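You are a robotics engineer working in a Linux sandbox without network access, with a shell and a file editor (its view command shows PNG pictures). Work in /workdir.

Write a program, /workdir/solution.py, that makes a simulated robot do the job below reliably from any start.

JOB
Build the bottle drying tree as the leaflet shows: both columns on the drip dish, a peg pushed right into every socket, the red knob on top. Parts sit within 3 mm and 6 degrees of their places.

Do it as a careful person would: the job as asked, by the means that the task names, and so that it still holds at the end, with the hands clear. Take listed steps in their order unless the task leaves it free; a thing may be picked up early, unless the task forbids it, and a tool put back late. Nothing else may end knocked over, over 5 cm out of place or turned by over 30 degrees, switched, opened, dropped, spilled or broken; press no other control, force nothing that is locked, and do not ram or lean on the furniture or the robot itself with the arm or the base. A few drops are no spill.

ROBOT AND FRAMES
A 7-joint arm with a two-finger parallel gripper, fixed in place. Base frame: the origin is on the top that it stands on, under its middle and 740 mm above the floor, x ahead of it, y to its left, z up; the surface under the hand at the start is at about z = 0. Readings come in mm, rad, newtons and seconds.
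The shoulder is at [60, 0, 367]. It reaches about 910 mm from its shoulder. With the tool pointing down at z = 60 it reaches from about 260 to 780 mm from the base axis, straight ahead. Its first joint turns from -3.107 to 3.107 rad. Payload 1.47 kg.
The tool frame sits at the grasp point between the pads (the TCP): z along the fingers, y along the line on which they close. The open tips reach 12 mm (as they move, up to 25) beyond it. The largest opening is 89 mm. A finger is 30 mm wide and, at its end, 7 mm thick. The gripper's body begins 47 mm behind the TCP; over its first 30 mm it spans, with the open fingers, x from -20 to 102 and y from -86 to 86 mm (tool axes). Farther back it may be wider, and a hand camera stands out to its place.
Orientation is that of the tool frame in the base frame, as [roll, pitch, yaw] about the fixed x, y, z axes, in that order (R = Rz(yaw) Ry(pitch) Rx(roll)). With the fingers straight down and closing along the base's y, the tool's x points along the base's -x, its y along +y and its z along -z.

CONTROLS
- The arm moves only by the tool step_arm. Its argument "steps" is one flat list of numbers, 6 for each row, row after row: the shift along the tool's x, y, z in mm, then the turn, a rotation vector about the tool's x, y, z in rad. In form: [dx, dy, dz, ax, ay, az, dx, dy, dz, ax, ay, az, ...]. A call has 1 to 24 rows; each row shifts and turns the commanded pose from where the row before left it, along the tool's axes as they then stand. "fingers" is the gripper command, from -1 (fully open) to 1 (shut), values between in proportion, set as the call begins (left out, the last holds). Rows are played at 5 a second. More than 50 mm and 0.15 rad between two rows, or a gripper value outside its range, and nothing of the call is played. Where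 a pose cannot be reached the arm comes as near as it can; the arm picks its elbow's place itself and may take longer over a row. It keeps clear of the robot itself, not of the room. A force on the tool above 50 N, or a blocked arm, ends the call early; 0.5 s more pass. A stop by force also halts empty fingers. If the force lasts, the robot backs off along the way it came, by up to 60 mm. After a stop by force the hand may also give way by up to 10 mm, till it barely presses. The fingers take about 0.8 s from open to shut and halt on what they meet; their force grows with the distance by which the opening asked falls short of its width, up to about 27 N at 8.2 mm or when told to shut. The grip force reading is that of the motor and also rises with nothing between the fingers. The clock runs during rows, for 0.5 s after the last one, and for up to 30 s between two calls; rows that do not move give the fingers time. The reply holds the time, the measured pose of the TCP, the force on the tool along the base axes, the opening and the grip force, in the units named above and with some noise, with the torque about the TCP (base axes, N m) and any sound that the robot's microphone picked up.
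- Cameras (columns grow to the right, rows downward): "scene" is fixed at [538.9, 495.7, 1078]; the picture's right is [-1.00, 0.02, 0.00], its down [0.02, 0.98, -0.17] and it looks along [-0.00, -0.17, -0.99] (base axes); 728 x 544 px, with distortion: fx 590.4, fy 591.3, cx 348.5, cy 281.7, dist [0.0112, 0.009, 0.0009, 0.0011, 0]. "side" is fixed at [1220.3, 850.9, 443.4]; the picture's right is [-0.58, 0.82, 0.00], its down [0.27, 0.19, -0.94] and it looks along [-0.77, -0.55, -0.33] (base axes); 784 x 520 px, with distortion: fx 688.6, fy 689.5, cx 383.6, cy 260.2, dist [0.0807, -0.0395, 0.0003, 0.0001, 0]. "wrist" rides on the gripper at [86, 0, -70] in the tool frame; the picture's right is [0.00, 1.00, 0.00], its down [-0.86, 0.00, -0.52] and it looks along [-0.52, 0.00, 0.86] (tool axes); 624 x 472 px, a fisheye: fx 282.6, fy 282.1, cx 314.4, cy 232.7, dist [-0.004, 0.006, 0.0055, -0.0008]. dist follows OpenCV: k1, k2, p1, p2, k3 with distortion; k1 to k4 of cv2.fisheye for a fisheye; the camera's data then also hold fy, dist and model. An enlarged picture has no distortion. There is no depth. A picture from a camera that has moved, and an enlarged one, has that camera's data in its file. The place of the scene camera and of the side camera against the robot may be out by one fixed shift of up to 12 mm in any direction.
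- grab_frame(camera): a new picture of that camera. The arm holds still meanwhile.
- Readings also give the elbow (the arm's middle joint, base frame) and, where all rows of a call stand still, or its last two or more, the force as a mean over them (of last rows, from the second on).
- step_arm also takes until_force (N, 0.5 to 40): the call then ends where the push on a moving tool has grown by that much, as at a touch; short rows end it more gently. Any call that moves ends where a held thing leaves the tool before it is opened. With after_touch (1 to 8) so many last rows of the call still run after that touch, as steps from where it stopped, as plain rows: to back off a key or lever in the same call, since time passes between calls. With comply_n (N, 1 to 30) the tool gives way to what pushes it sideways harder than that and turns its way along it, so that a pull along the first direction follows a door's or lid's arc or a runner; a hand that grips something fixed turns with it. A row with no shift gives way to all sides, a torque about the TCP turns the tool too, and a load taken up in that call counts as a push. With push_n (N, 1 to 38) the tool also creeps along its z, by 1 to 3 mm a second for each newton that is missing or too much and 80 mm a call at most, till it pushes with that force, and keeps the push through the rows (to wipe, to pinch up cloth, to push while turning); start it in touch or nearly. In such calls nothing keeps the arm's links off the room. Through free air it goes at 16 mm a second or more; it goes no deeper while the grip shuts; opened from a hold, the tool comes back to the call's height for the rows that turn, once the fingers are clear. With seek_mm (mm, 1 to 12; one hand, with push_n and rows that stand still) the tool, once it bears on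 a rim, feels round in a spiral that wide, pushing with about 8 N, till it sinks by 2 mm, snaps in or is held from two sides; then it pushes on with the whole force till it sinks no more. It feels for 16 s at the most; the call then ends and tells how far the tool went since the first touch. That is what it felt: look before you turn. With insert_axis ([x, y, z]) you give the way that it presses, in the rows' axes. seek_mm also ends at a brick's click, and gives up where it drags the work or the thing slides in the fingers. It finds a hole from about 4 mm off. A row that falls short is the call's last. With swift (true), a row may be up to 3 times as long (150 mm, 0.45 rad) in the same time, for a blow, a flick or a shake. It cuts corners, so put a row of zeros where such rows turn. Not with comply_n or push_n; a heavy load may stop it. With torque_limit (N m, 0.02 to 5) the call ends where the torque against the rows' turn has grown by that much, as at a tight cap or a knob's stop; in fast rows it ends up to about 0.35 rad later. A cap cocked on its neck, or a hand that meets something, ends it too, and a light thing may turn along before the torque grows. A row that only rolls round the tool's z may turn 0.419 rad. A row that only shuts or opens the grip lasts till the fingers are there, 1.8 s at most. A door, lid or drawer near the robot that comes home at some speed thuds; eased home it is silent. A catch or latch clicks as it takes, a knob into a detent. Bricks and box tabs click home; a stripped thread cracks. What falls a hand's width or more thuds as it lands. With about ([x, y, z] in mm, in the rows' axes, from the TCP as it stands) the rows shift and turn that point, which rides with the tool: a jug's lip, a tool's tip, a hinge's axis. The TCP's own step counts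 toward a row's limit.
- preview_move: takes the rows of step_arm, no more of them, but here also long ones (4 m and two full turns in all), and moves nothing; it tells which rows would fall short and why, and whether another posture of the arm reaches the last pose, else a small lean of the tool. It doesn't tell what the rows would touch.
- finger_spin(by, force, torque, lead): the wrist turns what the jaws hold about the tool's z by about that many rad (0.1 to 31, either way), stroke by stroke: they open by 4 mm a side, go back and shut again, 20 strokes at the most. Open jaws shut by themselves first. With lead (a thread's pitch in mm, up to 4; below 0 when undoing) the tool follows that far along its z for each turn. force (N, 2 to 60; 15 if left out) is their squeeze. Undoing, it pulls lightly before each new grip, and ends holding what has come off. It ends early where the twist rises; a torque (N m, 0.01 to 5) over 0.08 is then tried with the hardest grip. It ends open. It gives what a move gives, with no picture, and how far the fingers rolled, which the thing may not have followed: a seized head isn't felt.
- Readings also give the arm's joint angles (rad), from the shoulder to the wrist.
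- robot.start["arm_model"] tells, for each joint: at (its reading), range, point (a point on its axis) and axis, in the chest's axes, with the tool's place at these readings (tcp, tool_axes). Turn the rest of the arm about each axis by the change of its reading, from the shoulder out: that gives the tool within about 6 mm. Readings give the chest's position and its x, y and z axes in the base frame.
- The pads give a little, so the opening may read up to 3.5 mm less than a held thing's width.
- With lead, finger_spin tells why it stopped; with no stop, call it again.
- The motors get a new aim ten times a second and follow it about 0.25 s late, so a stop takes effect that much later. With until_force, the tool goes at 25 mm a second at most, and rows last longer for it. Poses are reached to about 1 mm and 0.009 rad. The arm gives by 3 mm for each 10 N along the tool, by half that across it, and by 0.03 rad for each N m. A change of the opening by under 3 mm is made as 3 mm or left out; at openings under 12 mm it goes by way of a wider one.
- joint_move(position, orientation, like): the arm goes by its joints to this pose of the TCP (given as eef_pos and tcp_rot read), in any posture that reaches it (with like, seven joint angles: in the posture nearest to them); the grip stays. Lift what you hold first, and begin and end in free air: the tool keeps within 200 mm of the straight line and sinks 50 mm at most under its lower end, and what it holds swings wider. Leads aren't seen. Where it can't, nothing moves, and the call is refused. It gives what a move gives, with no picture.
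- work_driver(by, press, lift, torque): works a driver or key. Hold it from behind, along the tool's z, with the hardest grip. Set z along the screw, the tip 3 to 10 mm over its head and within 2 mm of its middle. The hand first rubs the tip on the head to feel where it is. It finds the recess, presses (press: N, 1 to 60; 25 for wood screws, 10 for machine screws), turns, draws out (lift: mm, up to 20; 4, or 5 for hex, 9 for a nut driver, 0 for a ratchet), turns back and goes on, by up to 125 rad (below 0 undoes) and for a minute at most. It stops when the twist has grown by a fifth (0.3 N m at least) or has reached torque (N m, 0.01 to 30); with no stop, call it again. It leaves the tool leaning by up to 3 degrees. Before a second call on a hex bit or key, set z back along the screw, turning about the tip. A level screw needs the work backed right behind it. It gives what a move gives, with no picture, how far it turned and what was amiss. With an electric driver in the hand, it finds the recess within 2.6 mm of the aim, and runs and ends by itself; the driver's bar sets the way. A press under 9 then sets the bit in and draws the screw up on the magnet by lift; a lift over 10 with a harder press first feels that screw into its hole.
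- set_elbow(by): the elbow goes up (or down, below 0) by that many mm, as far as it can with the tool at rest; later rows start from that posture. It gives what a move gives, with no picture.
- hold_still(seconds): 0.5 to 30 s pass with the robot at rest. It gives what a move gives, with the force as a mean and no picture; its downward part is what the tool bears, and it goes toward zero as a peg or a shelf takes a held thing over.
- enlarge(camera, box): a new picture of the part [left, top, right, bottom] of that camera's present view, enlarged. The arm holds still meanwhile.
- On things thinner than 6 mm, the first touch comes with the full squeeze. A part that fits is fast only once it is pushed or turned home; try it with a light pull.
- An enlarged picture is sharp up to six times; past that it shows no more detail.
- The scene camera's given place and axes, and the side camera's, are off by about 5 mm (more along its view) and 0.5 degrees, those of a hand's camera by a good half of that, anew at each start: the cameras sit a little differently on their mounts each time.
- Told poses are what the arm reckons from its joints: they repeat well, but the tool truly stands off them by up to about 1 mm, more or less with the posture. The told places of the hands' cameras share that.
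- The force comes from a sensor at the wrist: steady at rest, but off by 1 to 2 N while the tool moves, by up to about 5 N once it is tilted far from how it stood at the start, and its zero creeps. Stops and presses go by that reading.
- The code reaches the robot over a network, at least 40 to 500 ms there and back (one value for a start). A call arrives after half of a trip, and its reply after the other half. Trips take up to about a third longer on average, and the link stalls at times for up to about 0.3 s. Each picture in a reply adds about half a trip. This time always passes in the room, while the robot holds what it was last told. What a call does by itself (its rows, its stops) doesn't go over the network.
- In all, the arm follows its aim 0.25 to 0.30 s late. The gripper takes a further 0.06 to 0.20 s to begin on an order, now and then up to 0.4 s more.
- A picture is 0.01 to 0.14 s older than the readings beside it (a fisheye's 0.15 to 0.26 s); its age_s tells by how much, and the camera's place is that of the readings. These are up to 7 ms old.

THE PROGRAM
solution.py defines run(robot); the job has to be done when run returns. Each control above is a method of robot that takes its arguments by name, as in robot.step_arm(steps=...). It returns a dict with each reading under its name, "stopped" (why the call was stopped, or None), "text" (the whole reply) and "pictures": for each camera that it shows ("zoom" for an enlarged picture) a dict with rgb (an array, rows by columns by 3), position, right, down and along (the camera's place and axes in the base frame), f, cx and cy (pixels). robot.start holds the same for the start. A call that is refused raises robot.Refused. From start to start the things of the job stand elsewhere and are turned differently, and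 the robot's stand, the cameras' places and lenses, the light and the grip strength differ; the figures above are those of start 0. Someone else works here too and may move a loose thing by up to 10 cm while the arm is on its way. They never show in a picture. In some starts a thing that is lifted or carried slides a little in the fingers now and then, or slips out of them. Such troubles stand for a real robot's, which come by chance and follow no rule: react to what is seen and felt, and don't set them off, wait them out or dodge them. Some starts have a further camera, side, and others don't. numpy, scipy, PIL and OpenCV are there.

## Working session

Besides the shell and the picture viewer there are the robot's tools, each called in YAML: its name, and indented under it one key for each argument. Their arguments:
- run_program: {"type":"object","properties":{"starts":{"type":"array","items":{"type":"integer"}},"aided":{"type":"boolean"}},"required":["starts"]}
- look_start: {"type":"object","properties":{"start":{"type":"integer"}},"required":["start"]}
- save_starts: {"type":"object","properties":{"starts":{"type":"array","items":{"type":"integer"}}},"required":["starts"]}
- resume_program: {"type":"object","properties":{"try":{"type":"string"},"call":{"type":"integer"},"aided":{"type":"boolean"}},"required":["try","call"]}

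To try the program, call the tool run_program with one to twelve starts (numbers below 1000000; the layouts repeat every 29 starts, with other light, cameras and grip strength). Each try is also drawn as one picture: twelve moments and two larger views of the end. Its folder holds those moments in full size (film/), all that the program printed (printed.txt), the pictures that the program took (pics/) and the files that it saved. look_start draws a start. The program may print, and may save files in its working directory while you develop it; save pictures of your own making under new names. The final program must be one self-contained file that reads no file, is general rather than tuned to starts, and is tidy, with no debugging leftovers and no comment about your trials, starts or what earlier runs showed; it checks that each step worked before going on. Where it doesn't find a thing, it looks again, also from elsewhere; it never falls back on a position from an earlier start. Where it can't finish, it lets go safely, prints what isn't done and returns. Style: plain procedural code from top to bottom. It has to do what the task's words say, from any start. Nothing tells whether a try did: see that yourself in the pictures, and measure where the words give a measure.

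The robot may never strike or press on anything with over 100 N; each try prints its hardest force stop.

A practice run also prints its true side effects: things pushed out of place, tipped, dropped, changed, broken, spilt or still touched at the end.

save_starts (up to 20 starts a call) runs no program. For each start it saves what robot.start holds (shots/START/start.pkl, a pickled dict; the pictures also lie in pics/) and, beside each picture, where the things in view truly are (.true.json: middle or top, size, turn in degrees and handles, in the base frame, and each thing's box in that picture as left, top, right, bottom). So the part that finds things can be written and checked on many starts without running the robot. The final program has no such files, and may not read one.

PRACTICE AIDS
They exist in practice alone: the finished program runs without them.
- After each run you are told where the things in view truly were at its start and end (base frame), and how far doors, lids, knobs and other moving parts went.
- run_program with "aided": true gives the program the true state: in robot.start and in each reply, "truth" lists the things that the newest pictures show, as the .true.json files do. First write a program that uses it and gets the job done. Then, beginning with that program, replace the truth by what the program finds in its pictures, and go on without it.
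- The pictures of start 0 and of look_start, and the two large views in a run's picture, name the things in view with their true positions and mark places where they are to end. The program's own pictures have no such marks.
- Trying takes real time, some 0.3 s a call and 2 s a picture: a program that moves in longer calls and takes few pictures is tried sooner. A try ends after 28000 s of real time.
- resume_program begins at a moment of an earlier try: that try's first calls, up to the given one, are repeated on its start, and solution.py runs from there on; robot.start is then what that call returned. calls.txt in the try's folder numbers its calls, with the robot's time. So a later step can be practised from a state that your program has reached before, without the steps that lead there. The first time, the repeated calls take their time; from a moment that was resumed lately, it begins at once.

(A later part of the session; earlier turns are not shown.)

```bash
cd /workdir; cat src/40_plan.py src/50_move.py
```

```text
# ---------------------------------------------------------------- choosing grips and ways

STAND_OFF = 65.0  # how far the open hand stands back from a part to look at it
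PLAY, TIGHT_PLAY = 22.0, 9.0  # how much wider than the part the fingers open
GRIP = np.dtype([('tool', float, (4, 4)), ('width', float), ('play', float), ('reluctance', float)])


def obstacles(without=None):
    found = TABLE + ROBOT_BODY + S['unknown']
    if S['board'] is not None:
        found = found + placed(BOARD_BODY + LEAFLET_SIDE, S['board'])
    for thing in S['things']:
        if thing is not without and thing['state'] != 'held':
            found = found + placed(PARTS[thing['kind']]['body'], thing['pose'])
    return found


def list_grips(kind, holds, plays):
    """All tool poses on a part, in its frame, at which the fingers get round it, with their widths and plays."""
    grips = []
    for play in plays:
        for frame, width, beyond, rolls, leans, reluctance in holds:
            balls = np.vstack([hand_balls(opening) - [0, 0, back, 0] for opening, back in (
                (width + play, 0), (width + play, 15), (width + play, 35), (width + 4, 0))])
            for roll in rolls:
                for lean in leans:
                    T = frame @ tool_pose(np.zeros(3), roll * DEG, lean * DEG) @ shift(0, 0, beyond - tip_reach(width))
                    if (room(apply(T, balls[:, :3]), PARTS[kind]['body']) - balls[:, 3]).min() > 1.0:
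                        grips.append((T, width, play, reluctance + 0.4 * abs(lean * DEG) + 0.2 * (lean < 0)
                                      + 1.0 * (play < PLAY)))
    return np.array(grips, GRIP)


def grip_costs(kind, T, way_out, grips, around, leeway=0.0):
    """How awkward each grip is on a part at T in each of the part's turns, and the joint angles for it.

    The hand has to get there with open fingers, and to move the part by way_out with shut ones."""
    turns = np.array(PARTS[kind]['turns'])
    tools = (T @ turns[None] @ grips['tool'][:, None]).reshape(-1, 4, 4)
    jaws = np.repeat(np.c_[grips['width'], grips['play']], len(turns), 0)
    cost, joints = np.full(len(tools), np.inf), np.zeros((len(tools), 7))
    for shut, play in np.unique(jaws, axis=0):
        live = np.flatnonzero((jaws == (shut, play)).all(1) & (tools[:, 2, 2] < 0.2))
        q, awkward = postures(tools[live])
        wide = shut + play
        for opening, move in ((wide, None), (shut, None), (wide, -STAND_OFF), (wide, -25.0), (shut, way_out)):
            live, q, awkward = (a[np.isfinite(awkward)] for a in (live, q, awkward))
            if not len(live):
                break
            there = q
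            if move is not None:
                moved = tools[live] @ shift(Z * move) if np.isscalar(move) else shift(move) @ tools[live]
                there, also = postures(moved, q)
                awkward = np.maximum(awkward, also) + np.where(np.abs(there - q).max(1) < 0.7, 0, np.inf)
            centres, radii = arm_balls(there, opening)
            margin = np.clip(0.1 * norm(centres[0] - centres[0, 0]) - 3.5, 0.6, 12) * play / PLAY
            slack = room(centres, around) - radii - margin + leeway
            awkward = awkward + np.where(slack.min(1) < 0, np.inf, 0.12 * np.exp(-(slack / margin).min(1).clip(0) / 2))
        cost[live], joints[live] = awkward, q
    return cost.reshape(len(grips), -1) + grips['reluctance'][:, None], joints.reshape(len(grips), -1, 7)


def way_into(place):
    return place['pose'][:3, 2] * (place['entry'] + 32) if place['entry'] else Z * (36 + place.get('lift', 0))


def place_costs(kind, place, grips, around, leeway=0.0):
    """As grip_costs, for a place with a pose and a depth of entry. The knob needs a quarter turn of freedom."""
    cost, joints = grip_costs(kind, place['pose'], way_into(place), grips, around, leeway)
    if kind == 'knob' and place['entry']:
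        smooth = np.abs(np.roll(joints, -1, 1) - joints).max(2) < 0.8
        cost = np.max([np.roll(np.where(smooth, cost, np.inf), -i, 1) for i in range(-3, 4)], 0)
    return cost, joints


def empty_holes():
    return [dict(pose=T, entry=22.0, state='racked') for T in S['board'] @ RACK_HOLES
            if all(t['state'] == 'held' or norm(t['pose'][:3, 3] - T[:3, 3]) > 15 for t in S['things'])]


def spare_places(kind, around, rests=None):
    """Where a part could be put down for a while, the handiest first."""
    part, places = PARTS[kind], []
    spots = [apply(S['board'], (x, y, 0)) for x in (-200, -100, 0, 100, 200) for y in (195, -170)]
    spots = [p for p in spots if room(p + Z * 60, [o for o in around if o is not TABLE[0]]) > 47 and on_table(p)
             and room(p + Z * 100, around) > 80]
    spots = sorted(spots, key=lambda p: abs(norm((p - SHOULDER)[:2]) - 520))[:3]
    for tilt, roll in rests or part['rests'][kind == 'peg':]:
        for p in spots:
            home = math.atan2(-p[1], SHOULDER[0] - p[0])
            headings = (0, 30, -30, 60, -60, 90, -90, 120, -120) if tilt else (0, 30, 60) if kind == 'column' else (0,)
            for heading in headings:
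                T = resting(part, p, home + heading * DEG, tilt, roll)
                above_ground = apply(T, part['balls'][:, :3]) + Z * 25
                if (room(above_ground, around) - part['balls'][:, 3]).min() > 12:
                    places.append(dict(pose=T, entry=0.0, state='loose'))
    return places


def way_out_of(thing):
    return Z * 35 if thing['state'] == 'loose' else thing['pose'][:3, 2] * 36


def choose_grip(thing, goal, grips):
    """The best of the grips on a thing (cost, tool pose on it, width, play, posture) and the place to take it to.

    That place is the goal if one grip serves for both, and else a spare place for a new grip."""
    kind, around = thing['kind'], obstacles(thing)
    turns = np.array(PARTS[kind]['turns'])
    here, joints = grip_costs(kind, thing['pose'], way_out_of(thing), grips, around)
    here = here + 0.04 * norm(joints - S['q'])
    tools = thing['pose'] @ turns[None] @ grips['tool'][:, None]
    for failed in thing['failed grips']:
        here = here + 3 * ((tools[..., :3, :3] * failed[:3, :3]).sum((2, 3)) > 2.6)
    usable = np.argsort(here.min(1))[:np.isfinite(here.min(1)).sum()]
    if not len(usable):
        return dict(cost=np.inf)

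    def best(place, among):
        there, joints_there = place_costs(kind, place, grips[among], around)
        swing = norm(joints[among][:, :, None] - joints_there[:, None])
        total = (here[among][:, :, None] + there[:, None] + 0.05 * swing).min(2) - grips['reluctance'][among, None]
        i, j = np.unravel_index(total.argmin(), total.shape)
        grip = grips[among[i]]
        return dict(cost=total[i, j], tool=turns[j] @ grip['tool'], width=grip['width'], play=grip['play'],
                    q=joints[among[i], j], place=place)

    chosen = best(goal, usable)
    if chosen['cost'] < 5 + 6 * thing['detours']:
        return chosen
    onward = S['grips'][kind][0]
    at_goal = place_costs(kind, goal, onward, around)[0].min(1) - onward['reluctance']
    order = np.argsort(at_goal + onward['reluctance'])[:min(150, np.isfinite(at_goal).sum())]
    for place in empty_holes() * (kind == 'peg') + spare_places(kind, around) if len(order) else []:
        choice = best(place, usable[:600 // len(turns)])
        if choice['cost'] + 2 < chosen['cost']:
            then = place_costs(kind, place, onward[order], around)[0].min(1) + at_goal[order]
            choice['cost'] += 2 + min(then.min(), 12 + 3 * math.acos(np.clip(place['pose'][2, 2], -1, 1)))
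            chosen = min(chosen, choice, key=lambda option: option['cost'])
    return chosen


def held_costs(place):
    """How awkward the present grip is at a place, in each of the held part's turns, and the joint angles for it."""
    thing = S['held']
    grip = np.array([(inverse(thing['in_hand']), thing['width'], thing['play'], 0.0)], GRIP)
    cost, joints = place_costs(thing['kind'], place, grip, obstacles(), leeway=2.5)
    return cost[0] + 0.05 * norm(joints[0] - S['q']), joints[0]


def place_for_held(wanted, lift=0.0):
    """The first of the wanted places that the present grip serves for, or else a spare place."""
    thing, around = S['held'], obstacles()
    up = thing['pose'][2, :3]
    as_it_hangs = [(math.acos(np.clip(up[2], -1, 1)), math.atan2(up[1], -up[0]))]
    for place in wanted + spare_places(thing['kind'], around) + spare_places(thing['kind'], around, as_it_hangs):
        place['lift'] = lift
        if np.isfinite(held_costs(place)[0].min()):
            return place
    raise Trouble(f'there is no place for the {thing["kind"]}')


def leaving(q, back, height):
    """The postures on a way from q: back along the tool, then up, drawn in or pushed out as the reach asks."""
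    T, way = forward(q[None])[0][0] @ shift(0, 0, -back), [q]
    out = (T[:3, 3] - SHOULDER) * [1, 1, 0]
    steps = np.array([0, -30, 30, -60, 60, -100, -150])
    legs = [[T]] * (back > 0) + [[shift(Z * height + step * out / norm(out)) @ T for step in steps]] * (height > 0)
    for poses in legs:
        there, cost = postures(np.array(poses), way[-1])
        cost = cost + np.abs(steps[:len(poses)]) / 60 + np.abs(there - way[-1]).max(1)
        if np.isfinite(cost.min()):
            way.append(there[cost.argmin()])
    return way


def sweep(corners):
    """Joint angles along straight joint moves through the corners, one row of step_arm apart."""
    path = [corners[0]]
    for a, b in zip(corners, corners[1:]):
        T = forward(np.linspace(a, b, 9))[0]
        rows = 8 * max(norm(np.diff(T[:, :3, 3], axis=0)).max() / 38,
                       max(norm(rotation_between(*pair)) for pair in zip(T, T[1:])) / 0.12, np.abs(b - a).max() / 1.4)
        path += [*np.linspace(a, b, math.ceil(rows) + 1)[1:], b]


def gaps_along(q):
    """The centres of the balls of the arm and of what it holds, and their distances from everything else."""
    centres, radii = arm_balls(q, S['opening'])
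    if S['held']:
        balls = PARTS[S['held']['kind']]['balls']
        centres = np.concatenate([apply(forward(q)[0] @ S['held']['in_hand'], balls[:, :3]), centres], 1)
        radii = np.r_[balls[:, 3], radii]
    return centres, room(centres, obstacles()) - radii


def route(start, end):
    """The postures at the corners of the lowest way that keeps clear of everything, or None."""
    legs = [(0, 0), (0, 50), (0, 100), (0, 160), (0, 230), (70, 0), (70, 90), (70, 200), (0, 310)]
    starts, ends = ([leaving(q, *leg) for leg in legs] for q in (start, end))
    best, best_slack = None, -np.inf
    for i, j in sorted(np.ndindex(len(legs), len(legs)), key=lambda ij: np.dot(np.add(legs[ij[0]], legs[ij[1]]), (3, 1))):
        corners = starts[i] + ends[j][::-1]
        path = sweep(corners)
        fine = np.linspace(path[:-1], path[1:], 3, endpoint=False).swapaxes(0, 1).reshape(-1, 7)
        centres, gaps = gaps_along(np.vstack([fine, end]))
        wanted = np.minimum(np.minimum(*[gaps[k] - 1 + 0.15 * norm(centres - centres[k]) for k in (0, -1)]), 22)
        slack = (gaps - wanted).min()
        if slack > best_slack and (gaps - np.minimum(np.minimum(gaps[0], gaps[-1]) - 1, 5)).min() > 0:
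            best, best_slack = corners, slack
        if best_slack > -2:
            break
    return best


# ---------------------------------------------------------------- moving

HIGH = 400.0  # at this height the fingers are above everything on the table


def note(reply):
    """Keeps the readings of a reply, and where a held thing now is."""
    S['tool'] = shift(reply['eef_pos']) @ turn(Rotation.from_euler('xyz', reply['tcp_rot']).as_rotvec())
    S['q'], S['opening'] = np.array(reply['joint angles']), reply['opening']
    held = S['held']
    if held:
        held['pose'] = S['tool'] @ held['in_hand']
        if S['opening'] < 5:
            S['held'] = None
            forget(held)
            raise Trouble(f'the {held["kind"]} slipped out of the fingers')
        if abs(S['opening'] - held['width']) > 2.5:
            held['width'] = S['opening']
            raise Trouble(f'the {held["kind"]} shifted in the fingers')
    return reply.get('stopped')


def forget(thing):
    """Strikes a thing off the list, and keeps where it last was."""
    S['things'] = [other for other in S['things'] if other is not thing]
    S['last seen'] = thing['pose']


def play(poses, **options):
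    """Takes the tool through poses that are a row apart. Returns why it was stopped, or None."""
    poses = list(poses)
    for first in range(0, len(poses), 23):
        chain = [S['tool'], *poses[first:first + 23]]
        rows = [np.r_[(inverse(a) @ b)[:3, 3], rotation_between(a, b)] for a, b in zip(chain, chain[1:])]
        if norm(rows[0][:3]) > 49 or norm(rows[0][3:]) > 0.148:
            return 'the arm is off its way'
        stopped = note(S['robot'].step_arm(steps=np.r_[np.concatenate(rows), np.zeros(6)].tolist(), **options))
        if stopped:
            return stopped
    return None


def glide(T, stride=25.0, **options):
    """Moves the tool straight to a pose, by at most stride mm a row."""
    start = S['tool']
    move, spin = T[:3, 3] - start[:3, 3], rotation_between(start, T)
    count = max(1, math.ceil(max(norm(move) / stride, norm(spin) / 0.1)))
    return play([shift(move * i / count) @ start @ turn(spin * i / count) for i in range(1, count + 1)], **options)


def settle(T, tip=np.zeros(3)):
    """Corrects the tool's pose until a point of the tool frame is where it would be at T."""
    for _ in range(3):
        if norm(apply(T, tip) - apply(S['tool'], tip)) < 0.45 and norm(rotation_between(T, S['tool'])) < 0.006:
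            break
        if glide(T):
            raise Trouble('the hand met something')


def finger_order(opening):
    return float(np.clip(1 - 2 * opening / 89, -1, 1))


def set_fingers(opening):
    note(S['robot'].step_arm(steps=[0.0] * 6, fingers=finger_order(opening)))


def swing(a, b):
    """Goes from one posture to another by joint moves, in pieces so short that the tool keeps near their chords."""
    along = forward(np.linspace(a, b, 9))[0][:, :3, 3]
    if norm(along - np.linspace(along[0], along[-1], 9)).max() > 150 or along[:, 2].min() < along[[0, -1], 2].min() - 35:
        return swing(a, (a + b) / 2) or swing((a + b) / 2, b)
    T = forward(b[None])[0][0]
    try:
        return note(S['robot'].joint_move(position=T[:3, 3].tolist(), like=b.tolist(),
                                          orientation=Rotation.from_matrix(T[:3, :3]).as_euler('xyz').tolist()))
    except S['robot'].Refused:
        return play(forward(sweep([a, b]))[0][1:])


def arrived(q):
    T = forward(q[None])[0][0]
    return norm(T[:3, 3] - S['tool'][:3, 3]) < 8 and norm(rotation_between(T, S['tool'])) < 0.03


def carry(path):
    """Follows postures slowly, in rows. Gives up where the arm, which picks its own elbow, strays from them."""
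    for piece in np.array_split(path[1:], math.ceil((len(path) - 1) / 14)):
        if play(forward(piece)[0]):
            raise Trouble('the arm met something on its way')
        if not arrived(piece[-1]) or np.abs(S['q'] - piece[-1]).max() > 0.5:
            return arrived(path[-1]) and gaps_along(S['q'][None])[1][0, -3:].min() > 75
    return True


def back_away():
    """Moves the hand a little, without turning it, to where it has more room. Returns whether it could."""
    centres, gaps = gaps_along(S['q'][None])
    around = obstacles()
    ways = np.array([way for way in np.ndindex(3, 3, 2) if way != (1, 1, 0)]) - [1, 1, 0]
    ways = 45 * ways / norm(ways)[:, None]
    after = room(centres + np.multiply.outer([0.25, 0.5, 0.75, 1], ways)[:, :, None], around) - room(centres, around) + gaps
    worth = np.minimum(after[-1], 60).mean(1) + np.minimum(after[-1].min(1), 60) + 0.2 * ways[:, 2] - 0.1 * np.maximum(
        norm(S['tool'][:3, 3] + ways - SHOULDER), 600)
    worth[(after < np.minimum(gaps - 1, 4)).any((0, 2))] = -np.inf
    return np.isfinite(worth.max()) and not glide(shift(ways[worth.argmax()]) @ S['tool'])


def clear_route(q):
    """A way to a posture. Where there is none from here, the hand first backs away."""
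    for _ in range(6):
        corners = route(S['q'], q)
        if corners:
            return corners
        if not back_away():
            break
    raise Trouble('there is no clear way for the arm')


def travel(q, opening=None):
    """Goes to a posture by a clear way."""
    if opening is not None and abs(opening - S['opening']) > 4:
        set_fingers(opening)
    if S['held'] and carry(sweep(clear_route(q))):
        return
    corners = clear_route(q)
    if any(swing(a, b) for a, b in zip(corners, corners[1:])) or not arrived(q):
        raise Trouble('the arm did not get where it was sent')


def parking_places():
    """Postures with the hand high and drawn in, the nearest first."""
    q, cost = postures(np.array([tool_pose((SHOULDER[0] + 300 * math.cos(a), 300 * math.sin(a), 430), a)
                                 for a in np.linspace(-0.9, 1.7, 7)]))
    return sorted(q[np.isfinite(cost)], key=lambda place: abs(place[0] - S['q'][0]))


def clear_the_view(points):
    """Moves the arm, if need be, to where it hides the fewest of the points from the scene camera."""
    eye = lens('scene')['pose'][:3, 3]
    places = [S['q'], *parking_places()]
    best = int(np.argmin([hidden_by_arm(q, eye, points).mean() + 0.002 * i for i, q in enumerate(places)]))
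    if best:
        travel(places[best])


def viewpoint(point, heading=0.0, lean=0.5, distance=260.0):
    """Points the wrist camera at a place, about as asked, and returns whether it could.

    The heading counts from straight away from the robot."""
    mount, outward = S['mount'], math.atan2(point[1], point[0] - SHOULDER[0])
    ways = [(share, more, farther) for share in (1, 0.7, 0.4, 0) for more in (0, -0.25, 0.25, -0.5, 0.5, 0.8)
            for farther in (0, 50, 110)]
    q, cost = postures(np.array([
        tool_pose(point, outward + share * heading, lean + more) @ shift(-apply(mount, Z * (distance + farther)))
        for share, more, farther in ways]))
    cost += [2 * (1 - share) + 2 * abs(more) + farther / 60 for share, more, farther in ways]
    centres, radii = arm_balls(q, 89)
    cost[(room(centres, obstacles()) - radii).min(1) < 20] = np.inf
    if not np.isfinite(cost.min()):
        return False
    travel(q[cost.argmin()], None if S['held'] else 89)
    return True


# ---------------------------------------------------------------- taking pictures

def lens(name):
    """A camera as it stands now, with its first picture."""
    view = camera(S['robot'].start['pictures'][name], name)
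    if name == 'wrist':
        view['pose'] = S['tool'] @ S['mount'] @ S['correction']['wrist']
    return view


def grab(name):
    return camera(S['robot'].grab_frame(camera=name)['pictures'][name], name)


def zoom(name, points, margin):
    """An enlarged picture of some points and a margin round them."""
    view = lens(name)
    size = np.array(view['rgb'].shape[1::-1])
    points = np.atleast_2d(points)
    uv = project(view, points)
    spare = margin * view['f'] / norm(points - view['pose'][:3, 3])[:, None]
    low, high = (uv - spare).min(0), (uv + spare).max(0)
    half = min(max((high - low).max() / 2, size[0] / 12), size[1] / 2 - 1, 0.72 * view['f'])
    middle = np.clip((low + high) / 2, half, size - half)
    corners = [int(round(value)) for value in (*(middle - half), *(middle + half))]
    return camera(S['robot'].enlarge(camera=name, box=corners)['pictures']['zoom'], name)


def measure(view, thing, doubt, frame=None, guess=None):
    """Fits a known thing to a picture. Returns its pose and the share of its edges that were found."""
    others = [other for other in S['things'] if other is not thing]
    guess = thing['pose'] if guess is None else guess
    return fit(view, PARTS[thing['kind']], guess, doubt, blockers_of(others), frame)


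def in_sight(view, thing):
    """Whether a picture shows enough of a thing to measure it."""
    others = [other for other in S['things'] if other is not thing]
    return len(visible_edges(view, PARTS[thing['kind']], thing['pose'], blockers_of(others))[0]) >= 40
```

```bash
cd /workdir; cat src/60_task.py
```

```text
# ---------------------------------------------------------------- the board and the loose parts

ANYTHING_ON_THE_TABLE = [box((-2000, -2000, 0), (2000, 2000, 135))]


def new_thing(kind, T, state):
    """A part that is 'loose', 'racked' (standing in a hole or on a spigot), 'held' or 'fitted'."""
    return {'kind': kind, 'pose': T, 'state': state, 'failures': 0, 'detours': 0, 'failed grips': []}


def table_points():
    """Places all over the part of the table on which the work may lie."""
    return apply(S['board'], [(x, y, 40) for x in range(-400, 401, 50) for y in range(-200, 301, 50)])


def search_for_dish():
    """The rough place of the dish, from the scene camera or else from the wrist camera."""
    point = find_dish(lens('scene'))
    for q in parking_places()[::2]:
        if point is not None:
            break
        travel(q)
        point = find_dish(grab('scene'))
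        point = find_dish(grab('wrist')) if point is None else point
    if point is None:
        raise Trouble('the drip dish is nowhere to be seen')
    return point


def best_fit(view, part, guesses, doubt):
    return max((fit(view, part, T, doubt) for T in guesses), key=lambda result: result[1])


def locate_board():
    """Finds the board by the dish and the racked pegs, and calibrates both cameras on the dish."""
    point = search_for_dish()
    viewpoint(point + Z * 50, distance=430)
    wide = zoom('wrist', point + Z * 50, 270)
    point = find_dish(wide)
    if point is None:
        raise Trouble('the wrist camera does not see the drip dish')
    T = fit(wide, DISH, shift(point), [3, 3, 4, 0.004, 0.004, 0.001])[0]
    close = zoom('wrist', apply(T, Z * 65), 30)
    T = best_fit(close, DISH, [T @ turn(Z * a * DEG) for a in (0, 30, 60)], [1.5, 1.5, 2, 0.003, 0.003, 0.2])[0]
    pegs = dict(colour=None, middle=Z * 50, solids=[solid([(6, 22), (6, 98), (4, PEG_LENGTH)], 24, hole, spacing=5)
                                                    for hole in RACK_HOLES])
    board, share = best_fit(wide, pegs, [T @ turn(Z * k * 90 * DEG) for k in range(4)], [1, 1, 2, 0.003, 0.003, 0.04])
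    if share < 0.4:
        raise Trouble('the pegs are not in their racks')
    S['board'], S['unknown'] = level(board), ANYTHING_ON_THE_TABLE
    views = []
    for heading, lean in ((None, None), (1.6, 0.0), (0.0, 0.2), (-1.6, 0.0)):
        if heading is not None:
            viewpoint(apply(S['board'], Z * 60), heading, lean, 240)
            close = zoom('wrist', apply(S['board'], Z * 62), 35)
        T, share = fit(close, DISH, S['board'], [3, 3, 2, 0.005, 0.005, 0.03])
        if share < 0.5:
            raise Trouble('the drip dish is not where it was')
        views.append((close, T))
    views.append((wide, fit(wide, DISH, S['board'], [2, 2, 2, 0.005, 0.005, 0.005])[0]))
    correction, S['board'], misfit = calibrate(views, S['board'])
    if misfit > 0.8:
        raise Trouble('the pictures of the drip dish do not agree')
    S['correction']['wrist'] = correction
    S['things'] = [new_thing('peg', S['board'] @ hole, 'racked') for hole in RACK_HOLES]
    clear_the_view(table_points())
    view = zoom('scene', apply(S['board'], Z * 40), 170)
    point = find_dish(view)
    if point is not None:
        T, share = fit(view, DISH, shift(point - S['board'][:3, 3]) @ S['board'], [4, 4, 12, 0.001, 0.001, 0.001])
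        if share > 0.4:
            S['correction']['scene'] = inverse(view['told']) @ S['board'] @ inverse(T) @ view['pose']


def level(T):
    return shift(T[:3, 3]) @ turn(Z * math.atan2(T[1, 0], T[0, 0]))


def count(kind):
    """How many parts of a kind are still to be found."""
    return sum(step[0] == kind for step in STEPS) - sum(thing['kind'] == kind for thing in S['things'])


def add_thing(kind, T):
    if T is not None and on_table(T[:3, 3]):
        S['things'].append(new_thing(kind, T, 'loose'))


def scan(view):
    """Adds the columns and the knob that a picture shows and that are not known yet."""
    for kind in ('column', 'knob'):
        for point in find_patches(view, kind, S['things']) if count(kind) else []:
            if count(kind):
                add_thing(kind, recognise(zoom(view['name'], point, PARTS[kind]['radius'] + 25), kind, S['things']))


def look_in(view, kind, places):
    """Adds a missing part that a picture shows on or in one of the places, though perhaps not right home."""
    for place in places:
        if count(kind) and all(norm(t['pose'][:3, 3] - place[:3, 3]) > 8 for t in S['things'] if t['kind'] == kind):
            thing = new_thing(kind, place, 'racked')
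            guesses = [place @ shift(0, 0, z) @ turn(Z * a * DEG)
                       for z in (0, 20) for a in ((0, 30, 60) if kind == 'column' else (0,))]
            thing['pose'], share = max((measure(view, thing, [1, 1, 5, 0.04, 0.04, 0.15], place, T) for T in guesses),
                                       key=lambda result: result[1])
            if share > 0.65 and in_sight(view, thing):
                S['things'].append(thing)


def survey(step):
    """Finds all parts whose place is not known: with the scene camera, and then with the wrist camera."""
    kind = STEPS[step][0]
    if count(kind) and S['last seen'] is not None:
        for place in [goal_of(step)] + empty_holes() * (kind == 'peg'):
            T = place['pose']
            if count(kind) and norm(apply(inverse(T), S['last seen'][:3, 3]) * [2.5, 2.5, 1]) < 130:
                if viewpoint(apply(T, PARTS[kind]['middle']), lean=0.1, distance=250):
                    look_in(zoom('wrist', corners_of(PARTS[kind], T), 30), kind, [T])
    if count('column') or count('knob'):
        S['unknown'] = ANYTHING_ON_THE_TABLE
        clear_the_view(table_points())
        scan(grab('scene'))
    spots = [(x, y, 0) for y in (100, -120, 280) for x in (0, -250, 250)] + [(0, 0, 1.3), (0, 0, -1.3)]
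    for x, y, heading in spots:
        if (count('column') or count('knob')) and viewpoint(apply(S['board'], (x, y, 40)), heading, distance=420):
            scan(grab('wrist'))
    S['unknown'] = []
    while count('peg'):
        search_for_peg(S['last seen'])


def search_for_peg(last):
    """Finds a peg that has gone from where it last was, looking ever farther afield."""
    near, middle = apply(last, Z * 50) * [1, 1, 0] + Z * 30, apply(S['board'], Z * 30)
    around = [apply(S['board'], (x, y, 30)) for x in (-280, 0, 280) for y in (-100, 170)]
    missing, tried = count('peg'), []
    for name, point, heading in [('wrist', near, 0), ('scene', near, 0), *[('scene', p, 0) for p in around],
                                 *[('wrist', middle, a) for a in (0, 1.5, -1.5)], *[('wrist', p, 0) for p in around]]:
        if name == 'scene':
            clear_the_view(point + 100 * np.array([X, Y, -X, -Y, 0 * X]))
        elif not viewpoint(point, heading, 0.1 if heading else 0.5, 380):
            continue
        view = zoom(name, point, 200)
        if name == 'wrist':
            look_in(view, 'peg', [hole['pose'] for hole in empty_holes()])
        for place, _ in find_rods(view, S['things'])[:2]:
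            if count('peg') == missing and all(norm(place - other) > 25 for other in tried):
                tried.append(place)
                if viewpoint(place, distance=240):
                    add_thing('peg', recognise_peg(zoom('wrist', place, 85), S['things']))
        if count('peg') < missing:
            return
    raise Trouble('a peg is nowhere to be seen')


# ---------------------------------------------------------------- picking and placing

def goal_of(step):
    kind, carrier, seat = STEPS[step]
    base = S['board'] if carrier is None else S['fitted'][carrier]['pose']
    return dict(pose=base @ seat, entry=PARTS[kind]['entry'], state='fitted', step=step)


def offset(kind, T, goal):
    """How far a part at T is from a pose: in mm at its foot, and in rad whichever way round it is."""
    if kind == 'column':
        angle = min(norm(rotation_between(T, goal @ symmetry)) for symmetry in PARTS[kind]['turns'])
    else:
        angle = math.acos(min(T[:3, 2] @ goal[:3, 2], 1))
    return norm(T[:3, 3] - goal[:3, 3]), angle


def plan_grip(thing, goal):
    """The best grip on a thing. A loose peg may go in with either end."""
    ends = [thing['pose']]
    if thing['kind'] == 'peg' and thing['state'] == 'loose':
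        ends.append(thing['pose'] @ turn_about(Z * PEG_LENGTH / 2, X * math.pi))
    chosen, end = dict(cost=np.inf), ends[0]
    for grips in S['grips'][thing['kind']]:
        for T in ends if chosen['cost'] > 11 else []:
            thing['pose'] = T
            choice = choose_grip(thing, goal, grips)
            if choice['cost'] < chosen['cost']:
                chosen, end = choice, T
    thing['pose'] = end
    if not np.isfinite(chosen['cost']):
        raise Trouble(f'no grip on the {thing["kind"]} will do')
    return chosen


def approach(thing, goal):
    """Brings the open hand in front of a thing and measures it there. Returns the grip to take."""
    kind = thing['kind']
    for _ in range(4):
        choice = plan_grip(thing, goal)
        before, loose = thing['pose'], thing['state'] == 'loose'
        tool = before @ choice['tool'] @ shift(0, 0, -STAND_OFF)
        travel(postures(tool[None], choice['q'])[0][0], choice['width'] + choice['play'])
        view = zoom('wrist', corners_of(PARTS[kind], before), 20 if loose else 10)
        T, share = measure(view, thing, [6, 6, 3, 0.04, 0.04, 0.1] if loose else [1.5, 1.5, 2, 0.02, 0.02, 0.02])
        if share < 0.55:
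            forget(thing)
            raise Trouble(f'the {kind} is not where it was')
        if kind != 'column':
            T = T @ turn(Z * rotation_between(T, before)[2])
        thing['pose'] = T = grounded(view, PARTS[kind], T) if loose else T
        grip = np.array([(choice['tool'], choice['width'], choice['play'], 0.0)], GRIP)
        moved = apply(T @ choice['tool'], Z * 12) - apply(before @ choice['tool'], Z * 12)
        if norm(moved) < 12 and norm(rotation_between(T, before)) < 10 * DEG and np.isfinite(
                grip_costs(kind, T, way_out_of(thing), grip, obstacles(thing), leeway=1.5)[0][0, 0]):
            return choice
    raise Trouble(f'the {kind} does not stay put')


def pick(thing, choice):
    """Takes hold of a thing from the stand-off and lifts it out of where it was."""
    kind, tool = thing['kind'], thing['pose'] @ choice['tool']
    glide(tool @ shift(0, 0, -STAND_OFF + 10))
    if not glide(tool, until_force=7.0):
        settle(tool)
    elif norm(tool[:3, 3] - S['tool'][:3, 3]) < 3.5:
        glide(S['tool'] @ shift(0, 0, -1.5))
    else:
        thing['failed grips'].append(tool)
        glide(tool @ shift(0, 0, -STAND_OFF))
        raise Trouble(f'the hand met something on its way to the {kind}')
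    set_fingers(0)
    if not -4.5 < S['opening'] - choice['width'] < 2.5:
        set_fingers(choice['width'] + choice['play'])
        glide(tool @ shift(0, 0, -STAND_OFF))
        thing['failed grips'].append(tool)
        raise Trouble(f'the fingers did not get the {kind}')
    way_out = way_out_of(thing)
    in_hand = inverse(S['tool']) @ thing['pose']
    in_hand[1, 3] -= apply(in_hand @ choice['tool'], Z * 15)[1]
    thing.update(state='held', in_hand=in_hand, width=S['opening'], play=choice['play'])
    S['held'] = thing
    if glide(shift(way_out) @ S['tool'], until_force=20.0):
        raise Trouble(f'the {kind} does not come free')


def hover(place):
    """Carries the held thing to a little way before a place. Returns the turn of it that suits the arm there."""
    thing = S['held']
    cost, joints = held_costs(place)
    if not np.isfinite(cost.min()):
        raise Trouble(f'the {thing["kind"]} cannot be put there with this grip')
    symmetry = PARTS[thing['kind']]['turns'][cost.argmin()]
    tool = shift(way_into(place)) @ place['pose'] @ symmetry @ inverse(thing['in_hand'])
    travel(postures(tool[None], joints[cost.argmin()])[0][0])
    return symmetry


def measure_held(view, suspicious):
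    """Finds out how the held thing sits in the fingers now, and returns whether it is seen there.

    It may have slid far, downwards or lengthwise, and a column may have been caught again by its spigot."""
    thing = S['held']
    pads, across, was = S['tool'] @ shift(0, 0, 14), S['tool'][:3, 1], thing['pose']
    doubt = np.array([2, 0.5, 3, 0.015, 0.05, 0.06 if thing['kind'] == 'column' else 0.02])
    T, share = measure(view, thing, doubt, pads)
    if suspicious or share < 0.6:
        if thing['kind'] == 'column' and S['opening'] < 17.5:
            x, y, _ = across @ was[:3, :3]
            was = was @ turn(Z * (math.atan2(y, x) % (90 * DEG) - 45 * DEG))
        ways = [way - across * (way @ across) for way in (-Z, -was[:3, 2])]
        for move in [0 * Z] + [way * length for length in (10, 20, 30, 42) for way in ways]:
            other, more = measure(view, thing, doubt * [2, 1, 1.5, 1, 2.5, 1], pads, shift(move) @ was)
            if more > share + 0.02:
                T, share = other, more
    if share > 0.45:
        thing.update(pose=T, in_hand=inverse(S['tool']) @ T)
    return share > 0.45


def measure_carrier(view, step):
    """Finds out where the dish or the column that takes a step's part now is, if it is in sight."""
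    carrier = STEPS[step][1]
    if carrier is None:
        blockers = blockers_of(S['things'])
        if len(visible_edges(view, DISH, S['board'], blockers)[0]) < 60:
            return
        T, share = fit(view, DISH, S['board'], [2, 2, 0.3, 0.001, 0.001, 0.005], blockers)
    elif in_sight(view, S['fitted'][carrier]):
        T, share = measure(view, S['fitted'][carrier], [1.5, 1.5, 0.7, 0.012, 0.012, 0.04])
    else:
        return
    if share < 0.4:
        raise Trouble('the tree is not where it was')
    if carrier is None:
        S['board'] = T
    else:
        S['fitted'][carrier]['pose'] = T


def carrier_corners(step):
    carrier = STEPS[step][1]
    if carrier is None:
        return corners_of(DISH, S['board'])
    return corners_of(PARTS['column'], S['fitted'][carrier]['pose'])


def axis_of(place):
    return way_into(place) / norm(way_into(place))


def depth_left(place):
    """How far the held thing still has to go to its place."""
    return (S['held']['pose'][:3, 3] - place['pose'][:3, 3]) @ axis_of(place)


def press(place, force):
    """Pushes the held thing towards its place until it bears. Returns how far it then still has to go."""
    glide(shift(-axis_of(place) * (depth_left(place) + 5)) @ S['tool'], until_force=force)
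    return depth_left(place)


def feel_for_square(place, above):
    """Turns the knob till its square hole goes over the spigot.

    The hole is hidden, but the nearer it is to fitting, the deeper the knob sinks on the spigot's bevel."""
    foot, axis = place['pose'][:3, 3], place['pose'][:3, 2]
    guesses, angles, depths = np.arange(-45, 45, 0.25) * DEG, [], []
    for attempt, aside in enumerate(np.array([0, 30, -30, 10, -10, 0, 0, 4, -4, 0]) * DEG):
        angle = aside
        if attempt > 2:
            miss = np.array(angles) - guesses[:, None]
            rest = np.array(depths) + 15 / (np.abs(np.cos(miss)) + np.abs(np.sin(miss)))
            best = guesses[np.abs(rest - np.median(rest, axis=1, keepdims=True)).sum(1).argmin()]
            angle = best + aside
        tool = turn_about(foot, axis * angle) @ above
        glide(shift(axis * (place['entry'] + 1 - depth_left(place))) @ S['tool'])
        glide(tool)
        settle(tool, S['held']['in_hand'][:3, 3])
        glide(shift(axis * (15 - depth_left(place))) @ S['tool'], stride=1.0, until_force=3.0)
        if depth_left(place) < 17:
            return
        angles.append(angle)
        depths.append(depth_left(place))


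def put(place):
    """Puts the held thing in a place, lets go and stands back."""
    thing = S['held']
    kind, step = thing['kind'], place.get('step')
    symmetry = hover(place)
    for attempt in range(4):
        points = corners_of(PARTS[kind], thing['pose'])
        view = zoom('wrist', points if step is None else np.vstack([points, carrier_corners(step)]), 8)
        expected = thing['pose']
        if not measure_held(view, attempt > 0):
            raise Trouble(f'the {kind} is not to be seen in the hand')
        if step is not None:
            measure_carrier(view, step)
            place = goal_of(step)
        if norm(expected[:3, 3] - thing['pose'][:3, 3]) > 12 or norm(rotation_between(expected, thing['pose'])) > 0.1:
            symmetry = hover(place)
            continue
        tool, axis = place['pose'] @ symmetry @ inverse(thing['in_hand']), axis_of(place)
        before = shift(axis * (place['entry'] + 6)) @ tool
        if not glide(before, until_force=7.0):
            settle(before, thing['in_hand'][:3, 3])
            if kind == 'knob' and place['entry']:
                feel_for_square(place, shift(axis * (place['entry'] + 1)) @ tool)
            slack = 1.5 if place['entry'] else 8.0
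            if press(place, 7.0) < slack or press(place, 10.0) < slack + 0.5:
                break
        glide(shift(way_into(place)) @ tool)
    else:
        raise Trouble(f'the {kind} does not go into its place')
    if kind == 'knob' and step is not None:
        square_up(place)
    release(place['state'])
    if step is not None:
        S['fitted'][step] = thing


def release(state):
    thing, S['held'] = S['held'], None
    thing['state'] = state
    set_fingers(thing['width'] + thing['play'])
    glide(S['tool'] @ shift(0, 0, -STAND_OFF))


def set_down():
    """Lowers the held thing by touch, over a spare place if there is a way to one, and lets go of it."""
    thing = S['held']
    try:
        hover(place_for_held([], lift=40.0))
    except Trouble as trouble:
        print(f'Trouble: {trouble}.')
    if S['held']:
        glide(shift(-Z * S['tool'][2, 3]) @ S['tool'], until_force=4.0)
        forget(thing)
        release('loose')


def sits_right(view, step):
    """Whether a picture shows a step's part in its place on what carries it."""
    thing, goal = S['fitted'][step], goal_of(step)['pose']
    guess = goal @ level(inverse(goal) @ shift(goal[:3, 3] - thing['pose'][:3, 3]) @ thing['pose'])
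    T, share = measure(view, thing, [0.4, 0.4, 2, 0.025, 0.025, 0.04], goal @ shift(0, 0, 12), guess)
    if share < 0.5 or not in_sight(view, thing):
        return False
    thing['pose'] = T
    distance, angle = offset(thing['kind'], T, goal)
    return distance < 2.5 and angle < 5 * DEG


def check_tree():
    """Looks the tree over from up to four sides. A part that is not in its place has to be fitted again."""
    doubtful = [step for step, thing in enumerate(S['fitted']) if thing]
    middle = apply(S['board'], Z * (110 if S['fitted'][5] is None else 170))
    for heading, lean in ((0, 0.0), (1.4, 0.0), (-1.4, 0.0), (0, 0.5)):
        if doubtful and viewpoint(middle, heading, lean, 300):
            tree = [corners_of(PARTS[thing['kind']], thing['pose']) for thing in S['fitted'] if thing]
            view = zoom('wrist', np.vstack([*tree, carrier_corners(0)]), 10)
            measure_carrier(view, 0)
            doubtful = [step for step in doubtful if not sits_right(view, step)]
    for step in reversed(doubtful):
        if any(S['fitted'][other] for other, (_, carrier, _) in enumerate(STEPS) if carrier == step):
            raise Trouble('a column does not sit right')
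        S['fitted'][step]['state'], S['fitted'][step] = 'racked', None


def square_up(place):
    """Turns the columns to the middle of their play by the seated knob, if they are far from it."""
    columns = [S['fitted'][step] for step in (0, 5)]
    view = zoom('wrist', np.vstack([corners_of(PARTS['column'], column['pose']) for column in columns]), 8)
    seen = [measure(view, column, [1, 1, 0.5, 0.01, 0.01, 0.04])[0] for column in columns]
    if max(offset('column', T, S['board'] @ turn(Z * a * DEG))[1] for T, a in zip(seen, (0, 45))) < 1.3 * DEG:
        return
    foot, axis, tool = place['pose'][:3, 3], place['pose'][:3, 2], S['tool']
    play([turn_about(foot, axis * a * DEG) @ tool for a in range(1, 16)], torque_limit=0.15)
    tool = turn_about(foot, -axis * 0.8 * DEG) @ S['tool']
    for plays in (5, 2, 3):
        glide(turn_about(foot, -axis * plays * YAW_PLAY) @ tool)


def next_part(kind, goal):
    """The nearest spare part of a kind. One that is in the way or has fallen comes first, a troublesome one last."""
    spare = [thing for thing in S['things'] if thing['kind'] == kind and thing['state'] != 'fitted']
    if not spare:
        raise Trouble(f'no {kind} is to be found')
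    return min(spare, key=lambda t: norm(t['pose'][:2, 3] - SHOULDER[:2]) + 600 * t['failures']
               - 1000 * (kind == 'peg' and t['state'] == 'loose')
               - 9000 * (norm(t['pose'][:3, 3] - goal['pose'][:3, 3]) < 30))


def do_step(step):
    """Fetches a part for one step of the leaflet and fits it, or puts it down for a better grip."""
    kind, goal = STEPS[step][0], goal_of(step)
    thing = S['held'] or next_part(kind, goal)
    thing['failures'] += 1
    if S['held']:
        if thing['failures'] > 4 or not measure_held(zoom('wrist', corners_of(PARTS[kind], thing['pose']), 40), True):
            set_down()
            return
        place = place_for_held([goal] * (thing['failures'] < 4) + empty_holes() * (kind == 'peg'))
    else:
        choice = approach(thing, goal)
        thing['failures'], place = 1, choice['place']
        pick(thing, choice)
    put(place)
    thing['failures'] = 0
    if place is not goal:
        thing['detours'] += 1
        return
    view = zoom('wrist', np.vstack([corners_of(PARTS[kind], thing['pose']), carrier_corners(step)]), 8)
    measure_carrier(view, step)
    if not sits_right(view, step):
        raise Trouble(f'the {kind} does not seem to sit right')


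def work(after_trouble):
    """Does the next thing that is to be done. Returns whether the tree is built and checked."""
    if not S['things']:
        locate_board()
    if not S['held']:
        if None in S['fitted']:
            survey(S['fitted'].index(None))
        if after_trouble or None not in S['fitted']:
            check_tree()
    if None not in S['fitted']:
        return True
    do_step(S['fitted'].index(None))
    return False


def run(robot):
    S.clear()
    S.update({'robot': robot, 'correction': dict(scene=np.eye(4), wrist=np.eye(4)), 'board': None, 'things': [],
              'held': None, 'last seen': None, 'fitted': [None] * len(STEPS),
              'unknown': [box((-2000, -2000, 0), (2000, 2000, 290))],
              'grips': {kind: (list_grips(kind, part['holds'], [PLAY]),
                               list_grips(kind, part['holds'] + part['rare_holds'], [PLAY, TIGHT_PLAY]))
                        for kind, part in PARTS.items()}})
    note(robot.start)
    S['mount'] = inverse(S['tool']) @ camera(robot.start['pictures']['wrist'], 'wrist')['told']
    glide(shift(Z * max(HIGH - S['tool'][2, 3], 0)) @ S['tool'], fingers=-1.0)
    done, troubles = False, []
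    for _ in range(45):
        try:
            done, troubles = work(bool(troubles)), []
        except (Trouble, robot.Refused) as trouble:
            print(f'Trouble: {trouble}.')
            troubles.append(str(trouble))
        if done or len(troubles) == 10 or any(troubles.count(text) == 4 for text in troubles):
            break
    try:
        if S['held']:
            set_down()
        travel(parking_places()[0], 89)
    except (Trouble, robot.Refused) as trouble:
        print(f'The arm is not drawn in: {trouble}.')
    left = [kind for (kind, _, _), thing in zip(STEPS, S['fitted']) if not thing]
    print('The tree is built.' if done else f'Not done: {", ".join(left) or "the last check of the tree"}.')
```

```bash
cd /workdir; cat dbg.py drop.py build.sh; cat lib.py | head -80; ls runs | tail -30
```

```text
# ======== debug wrappers (not part of the final program)
import time as _time, pickle as _pickle, traceback as _tb
np.set_printoptions(precision=1,suppress=True,linewidth=200)
_D=dict(n=0,views=[],clock=0,last=None,pic=0,fits=[])
def _p(T): return '%s t%.1f h%.0f y%.1f'%(T[:3,3],np.degrees(np.arccos(min(1,T[2,2]))),np.degrees(np.arctan2(T[1,2],T[0,2])),np.degrees(np.arctan2(T[1,0],T[0,0])))
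_f=open('log.txt','w')
def _log(*a):
    print('[%d|%.0f]'%(_D['n'],_D['clock']),*a,flush=True,file=_f)
    if a[0] in('STOP',) or a[0].startswith('end'): print('[%d]'%_D['n'],*a)
class _Proxy:
    def __init__(s,r): s.r=r; s.start=r.start; s.Refused=r.Refused
    def __getattr__(s,name):
        def f(**k):
            _D['n']+=1; _D['pic']+=name in('enlarge','grab_frame')
            try: r=getattr(s.r,name)(**k)
            except s.Refused as e: _log('STOP','refused',name,e); raise
            _D['clock']=r.get('clock',_D['clock']); _D['last']=r
            if 'truth' in r and r['truth']: _D['truth']=r['truth']
            if r.get('stopped') and 'as much as was asked' not in r['stopped']: _log('STOP',name,r['stopped'])
            if 'out of reach' in str(r.get('text')): _log('REACH',name)
            return r
        return f
_camera=camera
def camera(picture,name):
    v=_camera(picture,name); v['id']=_D['n']; v['pic']=_D['pic']; v['tool']=S['tool']; v['opening']=S['opening']; return v
_fit=fit
def fit(view,part,T,doubt,blockers=(),frame=None):
    R,share=_fit(view,part,T,doubt,blockers,frame)
    name=([k for k in PARTS if PARTS[k] is part]+['dish' if part is DISH else 'other'])[0]
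    _log('  fit',name,view['name'],view['id'],'%.2f'%share,_p(R),'moved',R[:3,3]-T[:3,3],'%.1fdeg'%np.degrees(norm(rotation_between(T,R))))
    _D['fits'].append(dict(view={k:v for k,v in view.items() if k not in('rgb','smooth','ov','green','red','blockers')},name=name,T=T,doubt=doubt,frame=frame,R=R,share=share,board=S['board'],others=[([k for k in PARTS if PARTS[k]['solids'] is b] or [None],p) for p,b in blockers]))
    if 'ov' not in view: view['ov']=view['rgb'].copy()
    if share>view.get('best_'+name,0) or view['name']=='wrist':
        if view['name']=='scene': view['ov']=view['rgb'].copy()
        view['best_'+name]=share
        for u in visible_edges(view,part,R,blockers)[1]: cv2.circle(view['ov'],tuple(np.int32(np.rint(u*16))),14,(255,0,255) if name!='peg' else (0,120,255),-1,cv2.LINE_AA,4)
        cv2.imwrite('ov_%03d.jpg'%view['id'],view['ov'][...,::-1])
    return R,share
_measure_held=measure_held
def measure_held(view,x):
    a=S['held']['in_hand']; ok=_measure_held(view,x); b=S['held']['in_hand']
    d=b@inverse(a); _log('  in hand: slid',apply(d,Z*14)-Z*14,np.degrees(Rotation.from_matrix(d[:3,:3]).as_rotvec()),'' if ok else 'NOT SEEN'); return ok
_travel=travel
def travel(q,opening=None):
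    c=_D['clock']; _travel(q,opening)
    if np.abs(S['q']-q)[4:].max()>.4: _log('  travel dq',np.round(S['q']-q,2).tolist(),'q',np.round(q,2).tolist())
_choose=choose_grip
def choose_grip(thing,goal,*a,**k):
    t=_time.process_time(); c=_choose(thing,goal,*a,**k)
    if 'tool' not in c: _log('grip none',thing['kind'],_p(thing['pose'])); return c
    g=c['tool']
    _log('grip',thing['kind'],thing['state'],_p(thing['pose']),'cost%.1f w%d+%d h%d lean%d'%(c['cost'],c['width'],c['play'],apply(g,Z*12)[2],np.degrees(np.arccos(np.clip(-g[2,2],-1,1)))),'->','goal' if c['place'] is goal else _p(c['place']['pose']),'%.1fs'%(_time.process_time()-t))
    return c
_push=press
def press(place,force):
    r=_push(place,force); _log('  push',force,'left %.1f'%depth_left(place),'lat',apply(inverse(place['pose']),S['held']['pose'][:3,3])[:2],'F',np.array(_D['last']['wrist_force'])@place['pose'][:3,:3]); return r
_offset=offset
def offset(kind,T,goal):
    r=_offset(kind,T,goal); _log('  offset',kind,apply(inverse(goal),T[:3,3]),'%.1fdeg'%np.degrees(r[1])); return r
_calibrate=calibrate
def calibrate(v,b):
    r=_calibrate(v,b); _log('calib',r[0][:3,3],Rotation.from_matrix(r[0][:3,:3]).as_rotvec()*1000,_p(r[1]),'%.2f'%r[2]); return r
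def _dump(name):
    _pickle.dump({k:v for k,v in S.items() if k not in('robot','grips')}|dict(start=dict(S['robot'].start)if name=='begin' else None),open('state_%s.pkl'%name,'wb'))
_check=check_tree
def check_tree():
    _log('==== check'); _check()
_carry=carry
def carry(path):
    r=_carry(path)
    if not r: _log('  carry strayed',np.round(S['q'],2).tolist())
    return r
_route=route
def route(a,b):
    r=_route(a,b)
    if r is None: _log('  no route',np.round(a,2).tolist(),np.round(b,2).tolist())
    return r
_do=do_step
def do_step(step):
    _log('==== step',step,STEPS[step][0]); _dump('%03d'%_D['n']); _do(step)
def _tinit(s,*a):
    Exception.__init__(s,*a); _log('TROUBLE',*a)
Trouble.__init__=_tinit
_run=run
def run(robot):
    t=_time.process_time()
    try: _run(_Proxy(robot))
    except Exception: print(_tb.format_exc()[-900:])
    _dump('end'); _pickle.dump(_D['fits'],open('fits.pkl','wb')); _log('end; cpu %.0f'%(_time.process_time()-t))

_carry2=carry
def carry(path):
    if 'plan' not in _D:
        rng=_D['rng']=np.random.default_rng(int(abs(sum(S['robot'].start['eef_pos']))*10)+SEED)
        _D['plan']=PLAN(rng)
    step=S['fitted'].index(None) if None in S['fitted'] else -1
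    if step in _D['plan'] and len(path)>6:
        _D['plan'].remove(step)
        k=int(np.clip(_D['rng'].uniform(0,1.1)*len(path),2,len(path)-1))
        _carry2(path[:k])
        T=forward(path[k:k+3])[0]; chain=[S['tool'],*T]
        rows=[np.r_[(inverse(a)@b)[:3,3],rotation_between(a,b)] for a,b in zip(chain,chain[1:])]
        _log('STOP','forced drop step',step,_p(S['held']['pose']))
        S['robot'].step_arm(steps=np.concatenate(rows).tolist(),fingers=finger_order(S['opening']+12))
        note(S['robot'].step_arm(steps=[0.0]*6,fingers=1.0))
        return False
    return _carry2(path)
SEED=0
PLAN=lambda rng:[int(rng.choice([1,2,3,4])),int(rng.choice([6,7,8,9]))]
#!/bin/sh
cd /workdir; cat src/[0-9]*.py > solution.py
[ "$1" = dbg ] && cat dbg.py >> solution.py
[ -n "$2" ] && cat $2 >> solution.py
python3 -m py_compile solution.py; rm -rf __pycache__
import pickle,json,time,sys,glob
exec(''.join(open(f).read() for f in sorted(glob.glob('/workdir/src/[0-9]*.py'))))
np.set_printoptions(precision=2,suppress=True,linewidth=160)
def truth(s):
    th={}
    for f in glob.glob(f'/workdir/shots/{s}/pics/000_*.true.json'):
        for t in json.load(open(f))['things']: th[(t['name'],tuple(t.get('centre',[0])))]=t
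    return list(th.values())
def overlay(view,part,T,blockers=(),im=None,col=(255,0,255)):
    im=view['rgb'].copy() if im is None else im
    for u in visible_edges(view,part,T,blockers)[1]:
        cv2.circle(im,tuple(np.int32(np.rint(u*16))),12,col,-1,cv2.LINE_AA,4)
    return im
def save(ims,cols,w=400,name='/workdir/pics/a.png'):
    ims=[cv2.resize(i,(w,int(w*i.shape[0]/i.shape[1])),interpolation=cv2.INTER_AREA) for i in ims]
    h=max(i.shape[0] for i in ims); ims=[np.pad(i,((0,h-i.shape[0]),(0,0),(0,0))) for i in ims]
    while len(ims)%cols: ims.append(ims[0]*0)
    cv2.imwrite(name,np.vstack([np.hstack(ims[i:i+cols]) for i in range(0,len(ims),cols)])[...,::-1])
def pstr(T):
    return '%s tilt%.1f hd%.1f yaw%.1f'%(T[:3,3],np.degrees(np.arccos(min(1,T[2,2]))),np.degrees(np.arctan2(T[1,2],T[0,2])),np.degrees(np.arctan2(T[1,0],T[0,0])))
def pics_of(run):
    return [f for f in sorted(glob.glob(f'{run}/pics/*.png')) if not f.split('/')[-1].startswith('000_')]
def load_fits(run):
    P=pics_of(run); out=[]
    for f in pickle.load(open(f'{run}/fits.pkl','rb')):
        v=f['view']; v['rgb']=cv2.imread(P[v['pic']-1])[...,::-1].copy(); v['smooth']=cv2.GaussianBlur(v['rgb'].astype(np.float32),(0,0),.8)
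        v['blockers']=[(v['tool'],hand_slabs(v['opening']))] if v['name']=='wrist' else []
        f['blockers']=[(p,PARTS[k[0]]['solids'] if k[0] else [slab(*r) for r in RACKS]) for k,p in f['others']]
        f['part']=PARTS.get(f['name'],DISH); out.append(f)
    return out

def all_grips(): S['grips']={kind: (list_grips(kind, part['holds'], [PLAY]),list_grips(kind, part['holds'] + part['rare_holds'], [PLAY, TIGHT_PLAY])) for kind, part in PARTS.items()}
def desc(c,T):
    tool=T@c['tool']; g=c['tool']
    return 'c%.1f w%d+%d h%d tilt%d'%(c['cost'],c['width'],c['play'],apply(g,Z*22)[2],np.degrees(np.arccos(np.clip(-tool[2,2],-1,1))))
def chain(thing,goal):
    out=[]; t=time.time(); ok=False
    for i in range(4):
        try: c=plan_grip(thing,goal)
        except Trouble as e: out.append(str(e)); break
        tool=thing['pose']@c['tool']@shift(0,0,-STAND_OFF); S['opening']=c['width']+c['play']
        r=route(S['q'],postures(tool[None],c['q'])[0][0])
        out.append(desc(c,thing['pose'])+('' if r else ' NOROUTE')+('' if c['place'] is goal else ' ->t%d'%np.degrees(np.arccos(min(1,c['place']['pose'][2,2])))))
        thing['pose']=c['place']['pose']; thing['detours']+=1; thing['state']=c['place']['state']
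        if c['place'] is goal: ok=True; break
    return ok,' | '.join(out)+' %.0fs'%(time.time()-t)
017_start14
017_start16
017_start17
017_start18
017_start2
017_start21
017_start22
017_start24
017_start28
017_start9
018_start0
018_start17
018_start18
018_start19
018_start20
018_start21
018_start22
018_start23
018_start25
018_start26
018_start27
018_start28
019_start1
019_start11
019_start13
019_start3
019_start4
019_start5
019_start6
019_start8
```

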